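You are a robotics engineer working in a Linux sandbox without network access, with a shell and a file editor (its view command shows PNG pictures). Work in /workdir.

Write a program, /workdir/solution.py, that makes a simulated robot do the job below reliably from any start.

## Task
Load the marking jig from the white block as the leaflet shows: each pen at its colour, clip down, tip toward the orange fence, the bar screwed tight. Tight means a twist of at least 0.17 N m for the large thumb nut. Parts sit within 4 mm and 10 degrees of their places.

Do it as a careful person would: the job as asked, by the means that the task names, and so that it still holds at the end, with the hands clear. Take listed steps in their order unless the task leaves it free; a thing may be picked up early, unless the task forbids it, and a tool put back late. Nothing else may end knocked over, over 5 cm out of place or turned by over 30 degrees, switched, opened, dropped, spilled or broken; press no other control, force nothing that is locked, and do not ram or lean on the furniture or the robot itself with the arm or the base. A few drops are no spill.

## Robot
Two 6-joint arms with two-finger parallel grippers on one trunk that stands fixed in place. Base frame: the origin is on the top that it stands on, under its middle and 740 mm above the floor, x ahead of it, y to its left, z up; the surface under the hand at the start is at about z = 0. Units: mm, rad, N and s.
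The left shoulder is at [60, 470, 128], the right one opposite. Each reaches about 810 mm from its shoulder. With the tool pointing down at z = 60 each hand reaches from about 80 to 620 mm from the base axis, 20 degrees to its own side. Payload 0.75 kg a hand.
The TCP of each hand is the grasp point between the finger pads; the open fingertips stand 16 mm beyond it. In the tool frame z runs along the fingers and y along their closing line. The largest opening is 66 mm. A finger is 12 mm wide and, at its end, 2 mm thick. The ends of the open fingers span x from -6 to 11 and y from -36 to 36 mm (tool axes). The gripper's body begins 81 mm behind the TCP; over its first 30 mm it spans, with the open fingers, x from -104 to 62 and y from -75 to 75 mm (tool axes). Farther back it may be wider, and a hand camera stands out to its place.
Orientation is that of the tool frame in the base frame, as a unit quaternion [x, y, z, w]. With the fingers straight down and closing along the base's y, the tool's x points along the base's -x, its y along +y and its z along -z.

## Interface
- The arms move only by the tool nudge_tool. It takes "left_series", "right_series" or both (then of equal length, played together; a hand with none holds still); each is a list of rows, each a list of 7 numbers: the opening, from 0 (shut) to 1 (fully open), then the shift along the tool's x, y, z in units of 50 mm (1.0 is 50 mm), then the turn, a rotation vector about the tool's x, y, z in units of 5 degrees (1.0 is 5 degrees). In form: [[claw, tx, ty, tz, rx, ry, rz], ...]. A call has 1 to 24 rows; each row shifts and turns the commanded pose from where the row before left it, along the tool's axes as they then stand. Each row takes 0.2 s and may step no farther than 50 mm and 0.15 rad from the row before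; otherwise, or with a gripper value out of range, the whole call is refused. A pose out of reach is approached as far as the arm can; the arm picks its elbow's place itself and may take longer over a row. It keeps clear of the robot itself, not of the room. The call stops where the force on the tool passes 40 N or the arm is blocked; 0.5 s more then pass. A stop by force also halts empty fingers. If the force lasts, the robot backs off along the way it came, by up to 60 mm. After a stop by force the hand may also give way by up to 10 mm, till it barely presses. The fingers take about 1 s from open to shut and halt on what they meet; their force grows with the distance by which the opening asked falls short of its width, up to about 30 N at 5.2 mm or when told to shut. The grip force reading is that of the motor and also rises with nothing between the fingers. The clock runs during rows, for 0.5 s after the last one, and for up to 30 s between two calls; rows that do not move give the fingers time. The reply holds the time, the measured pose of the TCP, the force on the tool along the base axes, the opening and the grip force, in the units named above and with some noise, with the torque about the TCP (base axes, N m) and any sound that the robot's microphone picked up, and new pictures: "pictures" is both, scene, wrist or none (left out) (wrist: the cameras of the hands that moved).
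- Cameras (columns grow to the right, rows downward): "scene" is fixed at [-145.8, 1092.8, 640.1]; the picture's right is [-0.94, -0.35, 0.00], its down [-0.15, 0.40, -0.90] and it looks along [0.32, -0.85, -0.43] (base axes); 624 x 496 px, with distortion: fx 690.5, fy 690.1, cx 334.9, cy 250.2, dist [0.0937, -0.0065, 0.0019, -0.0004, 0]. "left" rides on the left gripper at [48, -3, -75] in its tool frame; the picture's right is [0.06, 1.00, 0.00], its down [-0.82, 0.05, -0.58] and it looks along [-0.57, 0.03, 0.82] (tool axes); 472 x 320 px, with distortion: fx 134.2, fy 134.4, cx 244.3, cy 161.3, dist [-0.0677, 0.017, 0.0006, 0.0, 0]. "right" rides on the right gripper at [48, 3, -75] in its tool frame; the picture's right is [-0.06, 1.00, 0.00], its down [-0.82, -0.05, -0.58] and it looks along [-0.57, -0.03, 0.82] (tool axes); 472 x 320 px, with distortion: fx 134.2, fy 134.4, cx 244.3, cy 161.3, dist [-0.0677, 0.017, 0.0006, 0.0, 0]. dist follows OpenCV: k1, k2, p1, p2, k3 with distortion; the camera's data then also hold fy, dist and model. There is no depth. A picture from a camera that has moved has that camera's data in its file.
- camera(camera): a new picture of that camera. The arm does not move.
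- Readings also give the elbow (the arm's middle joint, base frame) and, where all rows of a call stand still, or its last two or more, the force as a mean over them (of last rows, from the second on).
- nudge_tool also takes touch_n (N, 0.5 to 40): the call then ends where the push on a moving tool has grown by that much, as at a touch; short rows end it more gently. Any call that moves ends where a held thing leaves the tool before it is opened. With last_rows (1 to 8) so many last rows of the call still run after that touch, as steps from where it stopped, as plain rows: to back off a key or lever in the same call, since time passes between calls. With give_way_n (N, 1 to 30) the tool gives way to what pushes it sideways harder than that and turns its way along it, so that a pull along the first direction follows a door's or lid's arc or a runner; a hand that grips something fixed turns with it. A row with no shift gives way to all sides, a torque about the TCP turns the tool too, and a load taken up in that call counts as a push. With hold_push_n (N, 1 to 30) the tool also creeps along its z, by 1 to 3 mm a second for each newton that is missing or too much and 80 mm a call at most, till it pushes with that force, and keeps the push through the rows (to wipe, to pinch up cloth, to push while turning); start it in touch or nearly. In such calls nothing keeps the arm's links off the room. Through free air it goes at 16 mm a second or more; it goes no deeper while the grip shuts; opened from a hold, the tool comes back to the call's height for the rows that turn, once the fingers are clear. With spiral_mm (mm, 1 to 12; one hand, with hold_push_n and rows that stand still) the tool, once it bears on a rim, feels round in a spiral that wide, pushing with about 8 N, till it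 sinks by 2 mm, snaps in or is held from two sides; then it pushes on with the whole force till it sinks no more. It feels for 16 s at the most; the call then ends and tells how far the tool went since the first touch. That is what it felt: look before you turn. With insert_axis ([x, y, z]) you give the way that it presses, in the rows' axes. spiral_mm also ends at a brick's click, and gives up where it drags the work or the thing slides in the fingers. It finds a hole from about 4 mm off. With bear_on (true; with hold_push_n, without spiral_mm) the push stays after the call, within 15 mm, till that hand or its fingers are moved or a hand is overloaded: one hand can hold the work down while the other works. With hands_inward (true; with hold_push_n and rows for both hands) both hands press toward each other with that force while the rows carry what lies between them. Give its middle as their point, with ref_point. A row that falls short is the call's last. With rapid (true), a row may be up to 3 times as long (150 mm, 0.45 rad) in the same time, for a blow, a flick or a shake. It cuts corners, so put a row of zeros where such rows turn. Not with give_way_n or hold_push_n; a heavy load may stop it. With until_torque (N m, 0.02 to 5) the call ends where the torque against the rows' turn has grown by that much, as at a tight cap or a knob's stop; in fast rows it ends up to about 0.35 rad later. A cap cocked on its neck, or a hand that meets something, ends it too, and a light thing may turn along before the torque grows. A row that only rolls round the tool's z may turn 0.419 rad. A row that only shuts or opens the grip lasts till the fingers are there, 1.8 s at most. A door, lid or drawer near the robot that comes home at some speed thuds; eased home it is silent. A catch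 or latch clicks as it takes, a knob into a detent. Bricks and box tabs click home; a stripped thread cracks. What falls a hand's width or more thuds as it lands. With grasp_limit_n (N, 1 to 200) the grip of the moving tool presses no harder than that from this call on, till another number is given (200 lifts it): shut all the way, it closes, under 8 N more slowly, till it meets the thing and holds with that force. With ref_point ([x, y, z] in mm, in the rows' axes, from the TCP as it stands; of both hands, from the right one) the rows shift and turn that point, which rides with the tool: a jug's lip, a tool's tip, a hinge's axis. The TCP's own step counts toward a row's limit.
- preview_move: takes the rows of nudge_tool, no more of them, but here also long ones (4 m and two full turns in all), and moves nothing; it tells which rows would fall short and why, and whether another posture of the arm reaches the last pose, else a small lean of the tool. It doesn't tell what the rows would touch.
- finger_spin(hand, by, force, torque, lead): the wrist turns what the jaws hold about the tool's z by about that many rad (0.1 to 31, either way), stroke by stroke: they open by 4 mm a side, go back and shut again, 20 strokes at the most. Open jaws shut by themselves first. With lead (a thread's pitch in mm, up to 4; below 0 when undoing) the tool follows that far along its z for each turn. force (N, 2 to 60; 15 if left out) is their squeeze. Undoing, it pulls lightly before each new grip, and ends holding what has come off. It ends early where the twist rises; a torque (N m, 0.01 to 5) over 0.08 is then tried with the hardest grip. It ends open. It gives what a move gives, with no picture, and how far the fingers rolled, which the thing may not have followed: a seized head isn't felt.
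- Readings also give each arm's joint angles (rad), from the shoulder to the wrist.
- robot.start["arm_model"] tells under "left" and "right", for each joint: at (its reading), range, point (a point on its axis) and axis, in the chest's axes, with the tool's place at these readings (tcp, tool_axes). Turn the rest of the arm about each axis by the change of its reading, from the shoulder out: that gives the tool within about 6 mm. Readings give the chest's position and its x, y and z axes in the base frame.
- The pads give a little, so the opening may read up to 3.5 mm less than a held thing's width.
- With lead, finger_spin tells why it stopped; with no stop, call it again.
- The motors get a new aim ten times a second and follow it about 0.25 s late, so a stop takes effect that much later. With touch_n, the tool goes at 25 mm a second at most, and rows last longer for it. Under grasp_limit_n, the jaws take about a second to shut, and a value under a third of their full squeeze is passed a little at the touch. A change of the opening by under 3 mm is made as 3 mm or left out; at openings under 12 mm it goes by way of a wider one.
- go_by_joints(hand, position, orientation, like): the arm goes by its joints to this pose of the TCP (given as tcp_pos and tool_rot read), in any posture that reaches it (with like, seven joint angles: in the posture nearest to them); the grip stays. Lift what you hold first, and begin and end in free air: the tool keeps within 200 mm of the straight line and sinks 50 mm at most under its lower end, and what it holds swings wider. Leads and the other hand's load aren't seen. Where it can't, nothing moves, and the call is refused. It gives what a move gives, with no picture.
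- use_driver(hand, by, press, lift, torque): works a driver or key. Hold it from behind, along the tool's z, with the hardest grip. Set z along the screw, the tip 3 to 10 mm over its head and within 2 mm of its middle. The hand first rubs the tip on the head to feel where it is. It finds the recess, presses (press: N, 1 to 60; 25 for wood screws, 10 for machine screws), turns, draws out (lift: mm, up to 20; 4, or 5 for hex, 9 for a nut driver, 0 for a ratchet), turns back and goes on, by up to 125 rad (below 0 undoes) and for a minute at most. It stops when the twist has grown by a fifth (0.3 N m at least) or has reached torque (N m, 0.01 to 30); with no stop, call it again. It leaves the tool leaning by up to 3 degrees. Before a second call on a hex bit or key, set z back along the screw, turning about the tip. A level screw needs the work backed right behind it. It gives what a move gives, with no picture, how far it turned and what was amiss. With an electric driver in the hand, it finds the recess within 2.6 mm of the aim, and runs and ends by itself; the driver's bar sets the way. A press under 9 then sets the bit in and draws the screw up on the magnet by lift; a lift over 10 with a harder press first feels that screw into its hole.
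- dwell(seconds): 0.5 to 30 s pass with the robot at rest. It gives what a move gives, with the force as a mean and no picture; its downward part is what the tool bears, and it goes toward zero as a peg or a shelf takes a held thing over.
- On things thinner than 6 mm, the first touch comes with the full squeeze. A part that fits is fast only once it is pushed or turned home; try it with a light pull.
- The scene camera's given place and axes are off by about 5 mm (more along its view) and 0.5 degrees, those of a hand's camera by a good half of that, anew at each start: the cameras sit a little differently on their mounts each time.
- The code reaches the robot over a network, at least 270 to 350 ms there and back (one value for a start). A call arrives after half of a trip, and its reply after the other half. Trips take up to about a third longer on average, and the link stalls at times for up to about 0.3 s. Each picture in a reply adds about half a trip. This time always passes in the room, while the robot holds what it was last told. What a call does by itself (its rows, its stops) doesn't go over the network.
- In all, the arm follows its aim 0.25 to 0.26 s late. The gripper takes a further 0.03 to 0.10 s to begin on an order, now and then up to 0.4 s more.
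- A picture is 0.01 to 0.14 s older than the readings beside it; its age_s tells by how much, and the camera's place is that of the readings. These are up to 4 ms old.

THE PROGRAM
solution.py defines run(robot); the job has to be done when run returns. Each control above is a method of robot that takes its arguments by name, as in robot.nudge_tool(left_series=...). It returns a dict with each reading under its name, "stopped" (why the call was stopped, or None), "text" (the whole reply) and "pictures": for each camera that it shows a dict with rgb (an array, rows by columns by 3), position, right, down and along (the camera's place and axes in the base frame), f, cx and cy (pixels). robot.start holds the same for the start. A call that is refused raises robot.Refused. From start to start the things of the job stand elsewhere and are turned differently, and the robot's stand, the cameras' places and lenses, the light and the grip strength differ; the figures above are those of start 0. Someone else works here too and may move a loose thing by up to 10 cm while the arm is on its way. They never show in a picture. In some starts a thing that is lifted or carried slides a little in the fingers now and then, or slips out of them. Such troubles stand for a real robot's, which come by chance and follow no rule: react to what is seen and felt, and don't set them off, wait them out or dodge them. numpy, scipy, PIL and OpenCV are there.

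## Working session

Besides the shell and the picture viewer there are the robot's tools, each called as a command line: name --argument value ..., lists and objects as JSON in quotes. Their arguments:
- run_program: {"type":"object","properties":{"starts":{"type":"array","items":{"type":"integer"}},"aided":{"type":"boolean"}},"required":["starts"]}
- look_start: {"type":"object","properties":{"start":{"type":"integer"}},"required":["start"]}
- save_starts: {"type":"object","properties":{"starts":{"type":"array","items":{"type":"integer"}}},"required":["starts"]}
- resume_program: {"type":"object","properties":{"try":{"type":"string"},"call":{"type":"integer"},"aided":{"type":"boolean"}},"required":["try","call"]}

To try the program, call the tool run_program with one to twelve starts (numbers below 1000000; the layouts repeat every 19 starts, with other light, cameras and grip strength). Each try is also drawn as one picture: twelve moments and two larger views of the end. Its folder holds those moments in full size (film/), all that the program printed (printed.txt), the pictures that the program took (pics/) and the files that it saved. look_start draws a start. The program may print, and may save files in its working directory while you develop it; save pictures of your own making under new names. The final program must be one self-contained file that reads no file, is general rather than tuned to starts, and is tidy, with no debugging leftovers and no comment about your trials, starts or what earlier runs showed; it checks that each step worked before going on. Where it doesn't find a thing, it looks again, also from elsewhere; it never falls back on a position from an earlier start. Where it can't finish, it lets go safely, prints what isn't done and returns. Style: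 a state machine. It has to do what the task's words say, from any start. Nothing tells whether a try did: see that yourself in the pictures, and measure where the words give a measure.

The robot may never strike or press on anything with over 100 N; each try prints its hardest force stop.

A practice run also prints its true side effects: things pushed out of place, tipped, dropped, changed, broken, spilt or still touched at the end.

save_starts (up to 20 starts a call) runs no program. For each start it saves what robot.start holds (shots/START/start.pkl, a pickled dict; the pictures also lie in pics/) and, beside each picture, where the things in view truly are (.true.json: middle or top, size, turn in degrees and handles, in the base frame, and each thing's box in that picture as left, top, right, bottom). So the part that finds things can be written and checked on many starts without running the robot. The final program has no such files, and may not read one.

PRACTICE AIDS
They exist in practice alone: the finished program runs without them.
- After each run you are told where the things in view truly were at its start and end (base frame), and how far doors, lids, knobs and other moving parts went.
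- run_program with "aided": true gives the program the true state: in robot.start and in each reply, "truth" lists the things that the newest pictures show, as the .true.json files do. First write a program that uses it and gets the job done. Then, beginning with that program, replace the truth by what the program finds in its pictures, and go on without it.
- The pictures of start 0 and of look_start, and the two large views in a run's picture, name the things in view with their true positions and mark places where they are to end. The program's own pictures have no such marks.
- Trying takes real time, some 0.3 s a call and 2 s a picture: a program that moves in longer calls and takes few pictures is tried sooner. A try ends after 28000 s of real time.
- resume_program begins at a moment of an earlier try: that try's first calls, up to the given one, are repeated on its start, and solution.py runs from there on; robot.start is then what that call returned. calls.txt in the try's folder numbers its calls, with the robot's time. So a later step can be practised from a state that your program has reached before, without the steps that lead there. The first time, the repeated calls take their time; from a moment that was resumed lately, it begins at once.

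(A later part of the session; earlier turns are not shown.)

View /workdir/tmp/a.png

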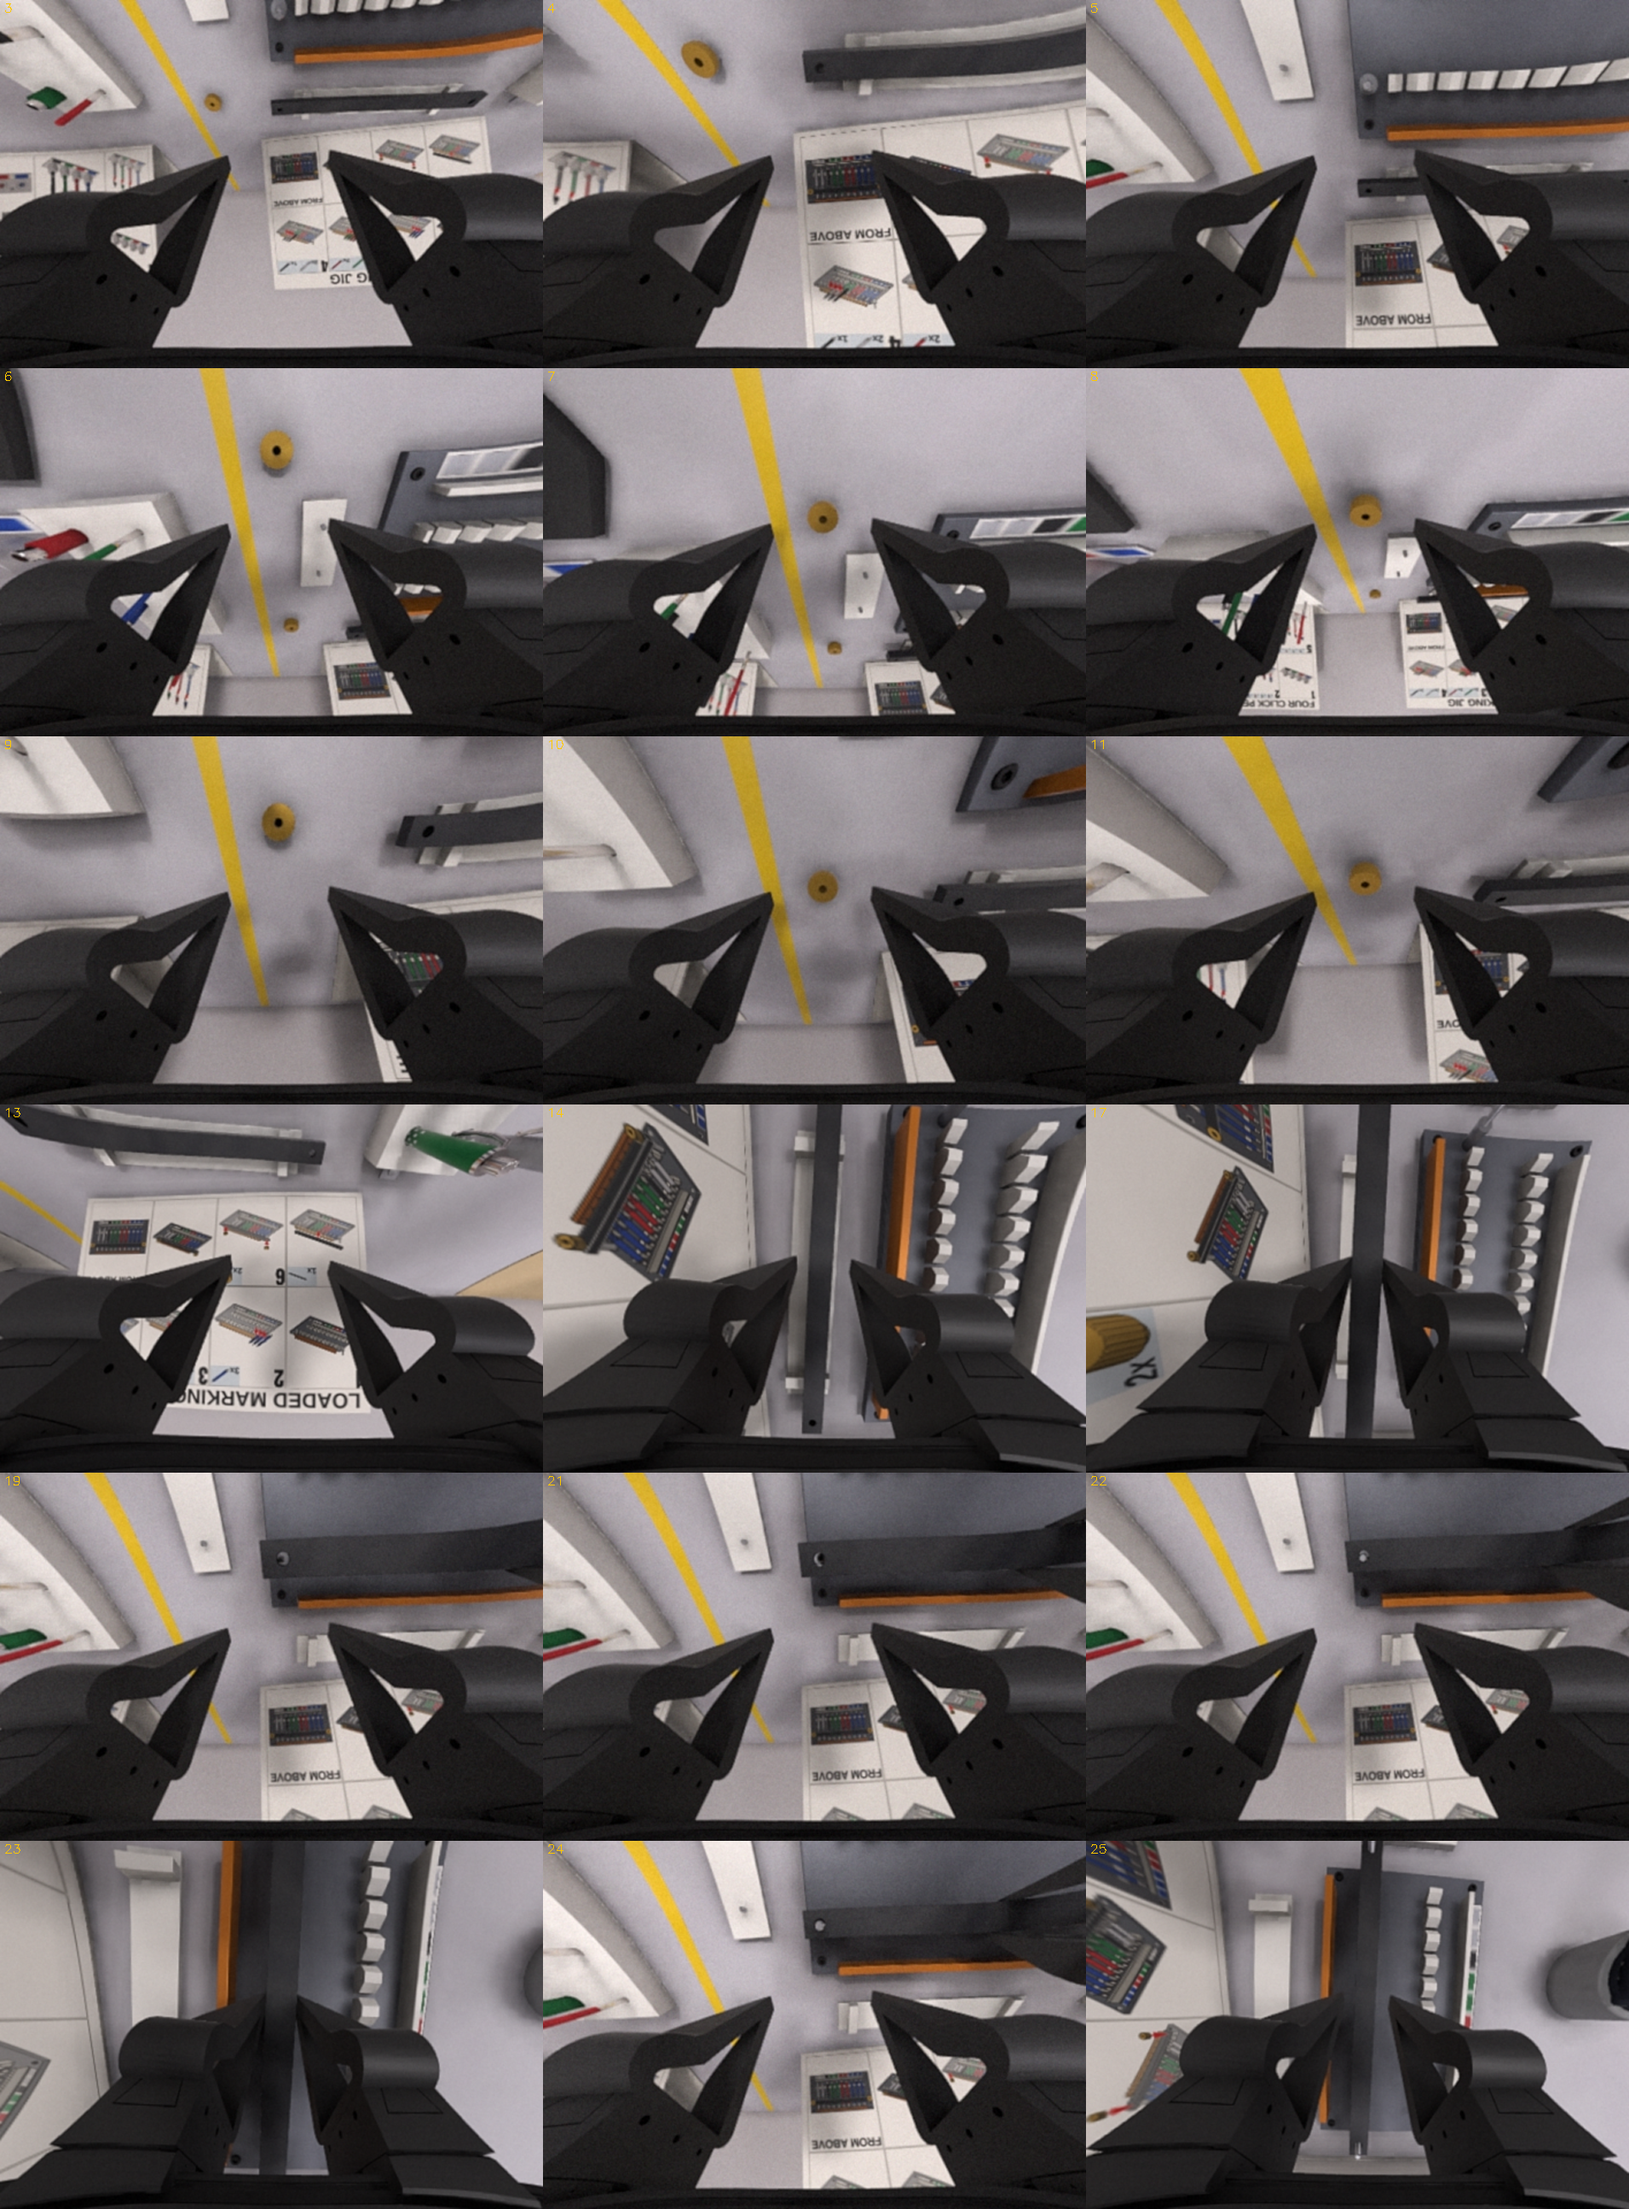

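View /workdir/runs/007_start12/film.png

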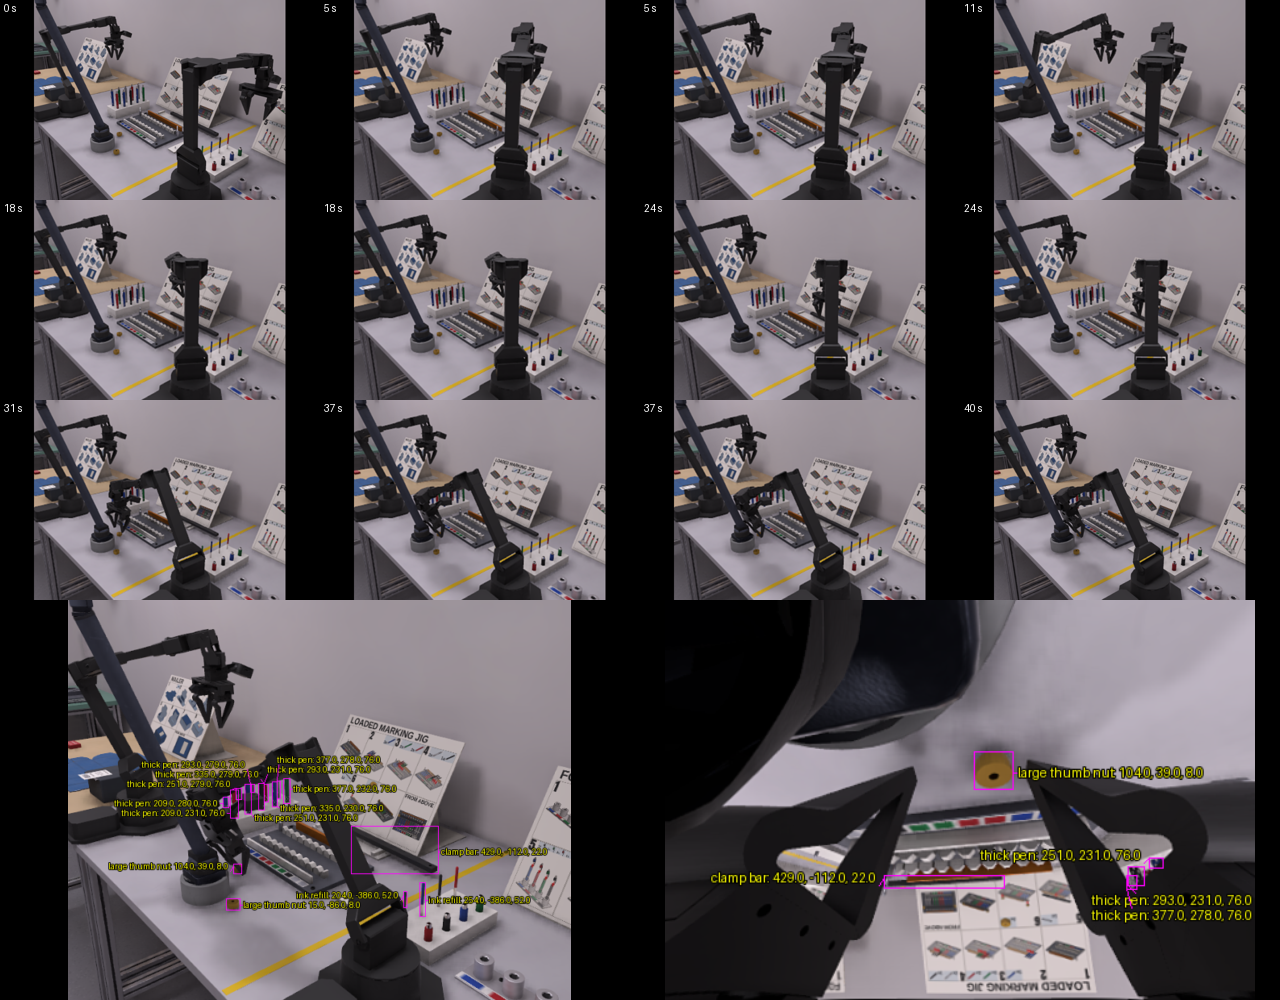

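```bash
cd /workdir && ls && ls src runs tmp && wc -l src/*.py && cat build.sh
```

```text
__pycache__
build.sh
geo.py
kin.py
lib.py
model.py
pics
runs
shots
solution.py
src
start0
tmp
vis.py
runs:
002_start1
003_start6
004_start3
005_start3
006_start3
006_start5
007_start0
007_start10
007_start12
007_start17
007_start3
007_start5

src:
a_geometry.py
b_station.py
c_arm.py
dev.py
x0.py
x1.py
x2.py
x3.py

tmp:
a.png
b.png
ba.py
c1.py
crop.py
f1.py
fi.py
fi2.py
fi3.py
g1.py
k1.py
lag.py
lk.py
m1.py
mont.py
par.pkl
r1.py
s1.py
s2.py
sheet.py
sheet0.png
sheet12.png
sheet18.png
sheet6.png
t1.py
t2.py
t3.py
t4.py
t5.py
  344 src/a_geometry.py
  135 src/b_station.py
  346 src/c_arm.py
   43 src/dev.py
   47 src/x0.py
   65 src/x1.py
   57 src/x2.py
   43 src/x3.py
 1080 total
#!/bin/bash
# build.sh <last part>: lib.py for offline work, solution.py for the robot
cd /workdir
cat src/a_*.py src/b_*.py src/c_*.py $(ls src/d_*.py src/e_*.py src/f_*.py 2>/dev/null) src/dev.py > lib.py
[ -n "$1" ] && cat lib.py "$@" > solution.py
python3 -m py_compile lib.py solution.py
```

```bash
cd /workdir && cat src/a_geometry.py src/b_station.py
```

```text
"""Loads the marking jig: ten pens from the white block, then the clamp bar, then the two nuts.

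All places are in the station frame, which is fixed to the jig: x runs from the colour strip to the
orange fence, y towards the white block, z up from the table. Each hand finds that frame with its
own camera by matching the edges of a solid model. Units are mm, rad, N and s.
"""
import copy

import cv2
import numpy as np
from scipy.ndimage import gaussian_filter1d
from scipy.spatial.transform import Rotation

X, Y, Z = np.eye(3)
DEG = np.pi / 180


class Trouble(Exception):
    """A step did not work out."""


# ----------------------------------------------------------------------------- geometry

def unit(v):
    v = np.asarray(v, float)
    return v / np.maximum(np.linalg.norm(v, axis=-1, keepdims=True), 1e-12)


def turn(vector):
    """Rotation matrix of a rotation vector."""
    return cv2.Rodrigues(np.asarray(vector, float))[0]


def heading(angle):
    return np.array([np.cos(angle), np.sin(angle), 0.0])


def wrap(angle, period=2 * np.pi):
    return (angle + period / 2) % period - period / 2


def spread(shift, angle):
    """Covariance of a pose from the deviations of its place (mm) and its turn (degrees)."""
    return np.diag(np.r_[np.ones(3) * shift, np.ones(3) * angle * DEG] ** 2)


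class Pose:
    """A frame: its origin p and its axes, the columns of R."""

    def __init__(self, p, R=np.eye(3)):
        self.p = np.array(p, float)
        self.R = np.array(R, float)

    @staticmethod
    def from_axes(p, x, z):
        """The frame with this z axis whose x axis lies nearest to x."""
        z = unit(z)
        y = unit(np.cross(z, x))
        return Pose(p, np.array([np.cross(y, z), y, z]).T)

    def __matmul__(self, other):
        return Pose(self.p + self.R @ other.p, self.R @ other.R)

    def inverse(self):
        return Pose(-self.R.T @ self.p, self.R.T)

    def outer(self, points):
        return np.asarray(points, float) @ self.R.T + self.p

    def inner(self, points):
        return (np.asarray(points, float) - self.p) @ self.R

    def moved(self, shift):
        return Pose(self.p + shift, self.R)

    def nudged(self, step):
        """Shifted by step[:3] and turned about its own origin by step[3:], in the outer axes."""
        return Pose(self.p + step[:3], turn(step[3:]) @ self.R)

    def minus(self, other):
        """The step that nudges the other pose onto this one."""
        return np.r_[self.p - other.p, Rotation.from_matrix(self.R @ other.R.T).as_rotvec()]


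class Camera:
    """One picture with its lens, its pose and a mask of the pixels that are not hidden."""

    def __init__(self, picture):
        u, _, v = np.linalg.svd(np.array([picture[k] for k in ("right", "down", "along")], float).T)
        self.pose = Pose(picture["position"], u @ v)
        self.focal = np.array([picture["f"], picture["fy"]], float)
        self.centre = np.array([picture["cx"], picture["cy"]], float)
        self.dist = np.array(picture["dist"], float)
        self.rgb = np.asarray(picture["rgb"], np.float32)
        self.mask = np.ones(self.rgb.shape[:2], np.float32)

    def at(self, pose):
        other = copy.copy(self)
        other.pose = pose
        return other

    def distort(self, xy):
        k1, k2, p1, p2, k3 = self.dist
        x, y = xy[..., 0], xy[..., 1]
        r2 = x * x + y * y
        gain = 1 + r2 * (k1 + r2 * (k2 + r2 * k3))
        return np.stack([x * gain + 2 * p1 * x * y + p2 * (r2 + 2 * x * x),
                         y * gain + p1 * (r2 + 2 * y * y) + 2 * p2 * x * y], -1)

    def project(self, points):
        local = self.pose.inner(points)
        depth = np.maximum(local[..., 2:], np.linalg.norm(local[..., :2], axis=-1, keepdims=True) / 3 + 1e-6)
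        return self.distort(local[..., :2] / depth) * self.focal + self.centre

    def rays(self, pixels):
        seen = (np.asarray(pixels, float) - self.centre) / self.focal
        xy = seen.copy()
        for _ in range(25):
            xy += 0.6 * (seen - self.distort(xy))
        return unit(np.concatenate([xy, np.ones_like(xy[..., :1])], -1) @ self.pose.R.T)

    def on_level(self, pixels, z):
        rays = self.rays(pixels)
        return self.pose.p + rays * (z - self.pose.p[2]) / rays[..., 2:]

    def read(self, pixels):
        """Colours at these pixels, and for each 1 where it is in plain view, else 0."""
        pixels = np.asarray(pixels, np.float32)
        shape = pixels.shape[:-1]
        grid = np.clip(pixels, -9, 9999).reshape(-1, shape[-1], 2)
        colours = cv2.remap(self.rgb, grid, None, cv2.INTER_CUBIC, borderMode=cv2.BORDER_REPLICATE)
        return colours.reshape(shape + (3,)), cv2.remap(self.mask, grid, None, cv2.INTER_NEAREST).reshape(shape)

    def hide(self, outline, margin=4):
        """Masks the inside of a closed outline in space."""
        outline = np.asarray(outline, float)
        share = np.linspace(0, 1, 8, endpoint=False)[:, None]
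        points = outline[:, None] + share * (np.roll(outline, -1, 0) - outline)[:, None]
        polygon = [self.project(points.reshape(-1, 3)).round().astype(np.int32)]
        self.mask = self.mask.copy()
        cv2.fillPoly(self.mask, polygon, 0)
        cv2.polylines(self.mask, polygon, True, 0, 2 * margin)


# ----------------------------------------------------------------------------- solid models

PAINT = dict(table=(205, 198, 203), plate=(112, 108, 120), white=(250, 243, 238), orange=(225, 120, 45),
             blue=(50, 80, 180), red=(205, 45, 55), green=(45, 140, 70), black=(50, 47, 50),
             grey=(200, 195, 205), steel=(150, 145, 152), brass=(190, 135, 50), bar=(70, 66, 70))


class Prism:
    """A convex polygon swept along a vector. Its edges are "all", "top" (the far face's) or "none"."""

    def __init__(self, base, sweep, paint, edges="all"):
        near = np.array(base, float)
        far, following = near + sweep, np.roll(near, -1, 0)
        self.paint = np.array(PAINT[paint], float)
        self.corners = np.vstack([near, far])
        normals = unit(np.vstack([np.cross(following - near, sweep), [sweep, sweep]]))
        anchors = np.vstack([near, near[:1], far[:1]])
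        self.normals = normals * np.sign(((anchors - self.corners.mean(0)) * normals).sum(1))[:, None]
        self.offsets = (self.normals * anchors).sum(1)
        lines = np.concatenate([np.stack(ends, 1) for ends in
                                ((far, following + sweep), (near, following), (near, far))])
        self.edges = lines[:dict(all=len(lines), top=len(near), none=0)[edges]]

    def placed(self, pose):
        other = copy.copy(self)
        other.corners, other.edges = pose.outer(self.corners), pose.outer(self.edges)
        other.normals = self.normals @ pose.R.T
        other.offsets = self.offsets + other.normals @ pose.p
        return other


def box(xs, ys, zs, paint, edges="all"):
    base = [(xs[i], ys[j], zs[0]) for i, j in ((0, 0), (1, 0), (1, 1), (0, 1))]
    return Prism(base, Z * (zs[1] - zs[0]), paint, edges)


def post(x, y, radius, zs, paint, edges="all", sides=12):
    radius *= 2 / (1 + np.cos(np.pi / sides))
    base = [(x, y, zs[0]) + radius * heading(2 * np.pi * i / sides) for i in range(sides)]
    return Prism(base, Z * (zs[1] - zs[0]), paint, edges)


class Edges:
    """Points on edges as a camera should see them, with the change of colour across each."""

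    def __init__(self, camera, points, directions, contrast=None):
        self.camera, self.points, self.contrast = camera, points, contrast
        self.pixels = camera.project(points)
        self.along = unit(camera.project(points + 0.1 * unit(directions)) - self.pixels)
        self.across = self.along[:, ::-1] * (-1, 1)

    def subset(self, keep):
        other = copy.copy(self)
        for name in ("points", "pixels", "along", "across", "contrast"):
            setattr(other, name, getattr(self, name)[keep])
        return other

    def slopes(self, pivot):
        """How far each edge moves across itself as all points shift and turn about the pivot."""
        gradient = np.stack([((self.camera.project(self.points + 0.05 * axis) - self.pixels) * self.across).sum(1)
                             for axis in (X, Y, Z)], 1) / 0.05
        return np.c_[gradient, np.cross(self.points - pivot, gradient)]

    def responses(self, reach):
        """Offsets across the edges, half a pixel apart, and how well the picture steps there."""
        offsets = np.arange(-reach, reach + 0.1, 0.5)
        line = self.pixels[:, None] + offsets[:, None] * self.across[:, None]
        reads = [self.camera.read(line + k * self.along[:, None]) for k in (-1, 0, 1)]
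        steps = gaussian_filter1d(sum(r[0] for r in reads) / 3, 1.2, axis=1, order=1, mode="nearest") * 2
        return offsets, (steps * unit(self.contrast)[:, None]).sum(2) / np.sqrt(3) * reads[1][1]


class Solids:
    """Prisms that hide one another; only those of `subject` give edges."""

    def __init__(self, subject, others=()):
        prisms = list(subject) + list(others)
        counts = [len(p.normals) for p in prisms]
        self.normals = np.vstack([p.normals for p in prisms]).astype(np.float32)
        self.offsets = np.concatenate([p.offsets for p in prisms]).astype(np.float32)
        self.first = np.cumsum([0] + counts[:-1])
        self.owner = np.repeat(np.arange(len(prisms)), counts)
        shade = np.interp(self.normals[:, 2], [-1, 0, 0.7, 1], [0.4, 0.6, 0.88, 1])
        self.colours = np.array([p.paint for p in prisms])[self.owner] * shade[:, None]
        self.lines = np.concatenate([p.edges for p in subject])
        self.line_owner = np.repeat(np.arange(len(subject)), [len(p.edges) for p in subject])

    def cast(self, origin, rays):
        """For each ray the distance to the first prism, that prism and the face it meets."""
        slant = rays.astype(np.float32) @ self.normals.T
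        slant[np.abs(slant) < 1e-7] = 1e-7
        reach = (self.offsets - self.normals @ origin.astype(np.float32)) / slant
        entries = np.where(slant < 0, reach, -1e9)
        enter = np.maximum.reduceat(entries, self.first, 1)
        leave = np.minimum.reduceat(np.where(slant > 0, reach, 1e9), self.first, 1)
        enter = np.where((enter <= leave) & (enter > 0), enter, 1e9)
        prism = enter.argmin(1)
        return enter.min(1), prism, np.where(self.owner == prism[:, None], entries, -2e9).argmax(1)

    def clearance(self, points):
        """A lower bound of each point's distance from the prisms; below 0 inside one."""
        return np.maximum.reduceat(points @ self.normals.T - self.offsets, self.first, 1).min(1)

    def edges(self, camera, gap):
        """The visible edges that stand out, sampled about `gap` pixels apart."""
        eye = camera.pose.p
        starts, spans = self.lines[:, 0], self.lines[:, 1] - self.lines[:, 0]
        ranges = np.maximum(np.linalg.norm(starts + spans / 2 - eye, axis=1), 30)
        counts = np.minimum(np.linalg.norm(spans, axis=1) * camera.focal[0] / ranges / gap + 0.7, 80).astype(int)
        line = np.repeat(np.arange(len(counts)), counts)
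        share = (np.arange(len(line)) - np.repeat(np.cumsum(counts) - counts, counts) + 0.5) / counts[line]
        points = starts[line] + share[:, None] * spans[line]
        pixels = camera.project(points)
        keep = (camera.read(pixels)[1] > 0) & (np.abs(pixels / camera.mask.shape[::-1] - 0.5) < 0.488).all(1)
        line, points = line[keep], points[keep]
        edges = Edges(camera, points, spans[line])
        ranges = np.linalg.norm(points - eye, axis=1)
        hits = [self.cast(eye, camera.rays(edges.pixels + k * edges.across)) for k in (-1.3, -0.15, 0.15, 1.3)]
        own = [(prism == self.line_owner[line]) & (np.abs(far - ranges) < 3) for far, prism, _ in hits[1:3]]
        unhidden = np.minimum(hits[1][0], hits[2][0]) > ranges - 3
        colours = [self.colours[face] for _, _, face in hits]
        edges.contrast = colours[2] - colours[1]
        size = np.linalg.norm(edges.contrast, axis=1) / np.sqrt(3)
        even = np.maximum(np.abs(colours[0] - colours[1]), np.abs(colours[3] - colours[2])).max(1) < 0.4 * size
        return edges.subset((own[0] | own[1]) & unhidden & even & (size > 28)
                            & (np.maximum(hits[0][0], hits[3][0]) < 1e8))


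class Match:
    """Finds the rigid step that lays model edges on a picture's edges.

    `sample(step, gap)` gives the edges after a step and the pivot that they turn about. The result is
    `step` with its covariance `cov`, the number of edge points `count` and the share `good` that fit.
    """

    def __init__(self, sample, prior, reach=0):
        self.step, self.cov, self.count, self.good = np.zeros(6), prior, 0, 0.0
        self.prior = prior
        if reach:
            self.search(*sample(self.step, 7), reach)
        for width in (3, 1.5, 1):
            self.refine(*sample(self.step, 4), width)

    def search(self, edges, pivot, reach):
        """Random search over the prior, narrowing from blurred to sharp responses."""
        if len(edges.points) < 8:
            return
        slopes = edges.slopes(pivot)
        offsets, responses = edges.responses(reach)
        responses = np.clip(responses / 12, 0, 1)
        chance, cov = np.random.default_rng(0), self.prior
        for blur in (6, 4, 2.6, 1.6):
            ridges = (gaussian_filter1d(responses, blur, axis=1, mode="constant")
                      - 0.7 * gaussian_filter1d(responses, 3 * blur, axis=1, mode="constant"))
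            steps = np.vstack([self.step, self.step + chance.normal(size=(3000, 6)) @ np.linalg.cholesky(cov).T])
            columns = np.clip(((steps @ slopes.T + reach) * 2).round().astype(int), 0, len(offsets) - 1)
            best = steps[np.argsort(-ridges[np.arange(len(slopes)), columns].mean(1))[:25]]
            self.step, cov = best[0], np.cov(best.T) + 1e-3 * self.prior

    def refine(self, edges, pivot, width):
        """Robust least squares on the strongest response near each edge point."""
        self.count, self.good = len(edges.points), 0.0
        if self.count < 8:
            return
        slopes = edges.slopes(pivot)
        offsets, responses = edges.responses(7)
        inner = responses[:, 1:-1]
        peaks = np.sqrt(np.abs(inner)) * ((inner >= responses[:, :-2]) & (inner > responses[:, 2:]) & (inner > 3.5))
        rows, stiffness, step = np.arange(self.count), np.linalg.inv(self.prior), np.zeros(6)
        for _ in range(5):
            scores = peaks * np.exp(-0.5 * ((offsets[1:-1] - (slopes @ step)[:, None]) / width) ** 2)
            k = scores.argmax(1) + 1
            a, b, c = responses[rows, k - 1], responses[rows, k], responses[rows, k + 1]
            misses = offsets[k] + 0.25 * (a - c) / np.minimum(a - 2 * b + c, -1e-6) - slopes @ step
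            weights = 4 * (scores.max(1) > 0) * np.clip(b / 15, 0, 1) / (1 + (misses / (0.35 * width)) ** 2)
            self.cov = np.linalg.inv((slopes.T * weights) @ slopes + stiffness)
            step += self.cov @ ((slopes.T * weights) @ misses - stiffness @ (self.step + step))
        self.step = self.step + step
        self.edges, self.fits = edges, (np.abs(misses) < 0.7) & (weights > 0)
        self.good = self.fits.mean()


def locate_camera(camera, sample, prior, reach):
    """Corrects the camera's pose by the edges that `sample(camera, gap)` gives."""
    def view(step, gap):
        seen = camera.at(camera.pose.nudged(-step))
        return sample(seen, gap), seen.pose.p

    match = Match(view, prior, reach)
    return camera.at(camera.pose.nudged(-match.step)), match


def locate_thing(camera, shape, pose, others, prior, reach):
    """Corrects the pose of a thing of this shape that lies among other prisms."""
    def view(step, gap):
        place = pose.nudged(step)
        return Solids([p.placed(place) for p in shape], others).edges(camera, gap * 0.6), place.p

    match = Match(view, prior, reach)
    return pose.nudged(match.step), match


# ----------------------------------------------------------------------------- the station

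PLATE_TOP = 11.8
SLOT_Y = 117.0 - 26.0 * np.arange(10)
STRIP_X = 220.2
WALL_X, FENCE_X = 239.1, 384.3
STUDS = {"left": np.array([347.1, 147.0, 0]), "right": np.array([347.1, -147.0, 0])}
STUD_SHOULDER, STUD_TOP = 34.0, 58.0
BLOCK_TOP = 47.6
HOLES = [np.array([261.0 + 42 * column, y, 0]) for y in (231.0, 279.0) for column in range(5)]
PEN_RADIUS, PEN_HALF = 5.7, 70.0
PEN_STANDING_Z, PEN_LYING_Z = 76.0, 28.2


def fixtures():
    """The table, the jig and the block."""
    parts = [box((-300, 900), (-900, 560), (-5, 0), "table", "none"),
             box((209.7, 396.7), (-159.5, 159.5), (0, PLATE_TOP), "plate"),
             box((233.3, WALL_X), (-130.5, 130.5), (PLATE_TOP, 29.2), "white"),
             box((FENCE_X, 392.2), (-130.5, 130.5), (PLATE_TOP, 34), "orange"),
             box((211, 229.5), (-130.3, 130.3), (PLATE_TOP, PLATE_TOP + 0.2), "white", "top"),
             box((235.1, 455.2), (209.8, 300.1), (0, BLOCK_TOP), "white")]
    tooth = np.array([(-11, PLATE_TOP), (-11, 22.1), (-4.1, 29.1), (4.1, 29.1), (11, 22.1), (11, PLATE_TOP)])
    half_tooth = np.vstack([tooth[:3], [(0.9, 29.1), (0.9, PLATE_TOP)]])
    outlines = [tooth + (y - 13, 0) for y in SLOT_Y[:-1]]
    outlines += [(half_tooth + (130, 0)) * (side, 1) for side in (1, -1)]
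    for near, far in ((269.2, 283.2), (341.0, 353.1)):
        parts += [Prism([(near, y, z) for y, z in outline], X * (far - near), "white") for outline in outlines]
    for x, y, _ in STUDS.values():
        parts.append(post(x, y, 6.8, (PLATE_TOP, STUD_SHOULDER), "steel"))
        parts.append(post(x, y, 3, (STUD_SHOULDER, STUD_TOP), "steel", "none", 8))
        parts += [post(screw, np.sign(y) * 148, 4.9, (PLATE_TOP, 14), "black", sides=10) for screw in (225.2, 382.1)]
    return parts


def pen_shape(colour):
    """A pen about its middle, with z towards its tip and x towards its clip."""
    return [post(0, 0, PEN_RADIUS, (-58.7, 55), colour), post(0, 0, 3, (-PEN_HALF, -58.7), "steel", "none", 6),
            post(0, 0, 3, (55, PEN_HALF), "steel", "none", 6)]


def standing(hole, clip):
    """Pose of a pen that stands in this hole with its clip at this heading."""
    return Pose.from_axes(HOLES[hole] + Z * PEN_STANDING_Z, heading(clip), -Z)


def lying(slot):
    """Pose of a pen that lies in this slot as the leaflet shows."""
    return Pose.from_axes((FENCE_X - PEN_HALF - 2.3, SLOT_Y[slot], PEN_LYING_Z), -Z, X)


def balanced(camera):
    """The camera's colours with the cast taken out, so that the table comes out at 1."""
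    bright = camera.rgb[camera.mask > 0]
    bright = bright[bright.sum(1) >= np.percentile(bright.sum(1), 55)]
    return np.median(bright, 0)


def tints(colours):
    """How strongly each balanced colour is orange, blue, red or green, from 0 to 1."""
    r, g, b = np.moveaxis(colours / (colours.max(-1, keepdims=True) + 0.08), -1, 0)
    return {name: np.clip(value, 0, 1) for name, value in dict(
        orange=np.minimum((g - b - 0.08) * 8, (r - g - 0.2) * 8), blue=(b - np.maximum(r, g) - 0.15) * 6,
        red=np.minimum((r - g - 0.3) * 6, (b - g + 0.16) * 12), green=(g - np.maximum(r, b) - 0.12) * 6).items()}


def rough_station(camera):
    """Pose of the station as this camera has it, by the fence, the dark plate and the coloured strip."""
    cell, middle = 4.0, np.array([305.0, 0, 20])
    steps = np.arange(-110, 111) * cell
    grid = np.stack(np.meshgrid(steps, steps, [0.0], indexing="ij"), -1)[:, :, 0]
    patch = np.s_[68:153, 68:153]
    x, y, _ = np.moveaxis(grid[patch] + middle, -1, 0)
    wanted = [(abs(x - 388) < 8) & (abs(y) < 130), (abs(x - STRIP_X) < 10) & (abs(y) < 130),
              (abs(x - 312) < 24) & (abs(y) < 155) | (abs(x - 254) < 10) & (abs(y) < 155)]
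    wanted = [(w / w.sum()).astype(np.float32) for w in wanted]
    white, best = balanced(camera), (-1.0, None)
    for yaw in np.arange(-32, 33, 4) * DEG:
        frame = Pose(middle, turn(Z * yaw))
        colours, visible = camera.read(camera.project(frame.outer(grid)))
        tint = tints(colours / white)
        shade = (colours / white).mean(-1)
        found = [2 * tint["orange"], 1.5 * (tint["blue"] + tint["red"] + tint["green"]),
                 0.5 * ((shade < 0.75) & (shade > 0.15))]
        score = sum(cv2.matchTemplate((f * visible).astype(np.float32), w, cv2.TM_CCORR) for f, w in zip(found, wanted))
        i, j = np.unravel_index(score.argmax(), score.shape)
        if score[i, j] > best[0]:
            best = score[i, j], frame @ Pose(np.array([i - 68, j - 68, 0]) * cell - middle)
    return best[1]


class Station:
    """What is known of the things at the station."""

    def __init__(self):
        self.fixtures = fixtures()
        self.strip = [None] * len(SLOT_Y)       # colour that each slot asks for
        self.stock = {}                         # hole -> colour of the pen in it
        self.clips = {}                         # hole -> heading of that pen's clip
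        self.loaded = set()                     # slots that hold a pen

    def prisms(self):
        parts = list(self.fixtures)
        for y, colour in zip(SLOT_Y, self.strip):
            if colour:
                parts.append(box((STRIP_X - 6.8, STRIP_X + 6.8), (y - 9.8, y + 9.8), (PLATE_TOP, PLATE_TOP + 0.3),
                                 colour, "top"))
        for hole, colour in self.stock.items():
            parts += [p.placed(standing(hole, 0)) for p in pen_shape(colour)]
        for slot in self.loaded:
            parts += [p.placed(lying(slot)) for p in pen_shape(self.strip[slot])]
        return parts

    def obstacles(self):
        """All that a hand must keep off, with generous room for the leaflet's easel."""
        easel = Prism([(466, -340, 0), (670, -340, 280), (800, -340, 0)], Y * 640, "white")
        return Solids(self.prisms() + [easel])

    def locate(self, camera, prior, reach):
        return locate_camera(camera, Solids(self.prisms()).edges, prior, reach)

    def find(self, camera):
        """Locates a camera that knows nothing of where the station stands."""
        camera = camera.at(rough_station(camera).inverse() @ camera.pose)
        orbit = np.eye(6)
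        orbit[:3, 3:] = np.cross(np.eye(3), camera.pose.p - (305, 0, 20)).T
        fits = []
        for shift in (0, 20, -20, 40, -40):     # the teeth repeat, so a fit may be a slot off
            seen = camera.at(camera.pose.moved(Y * shift))
            for prior in (spread(7, 3), spread(3, 1.5)):
                seen, match = self.locate(seen, orbit @ prior @ orbit.T, 24)
            fits.append((seen, match))
        return max(fits, key=lambda fit: fit[1].good * fit[1].count ** 0.25)
```

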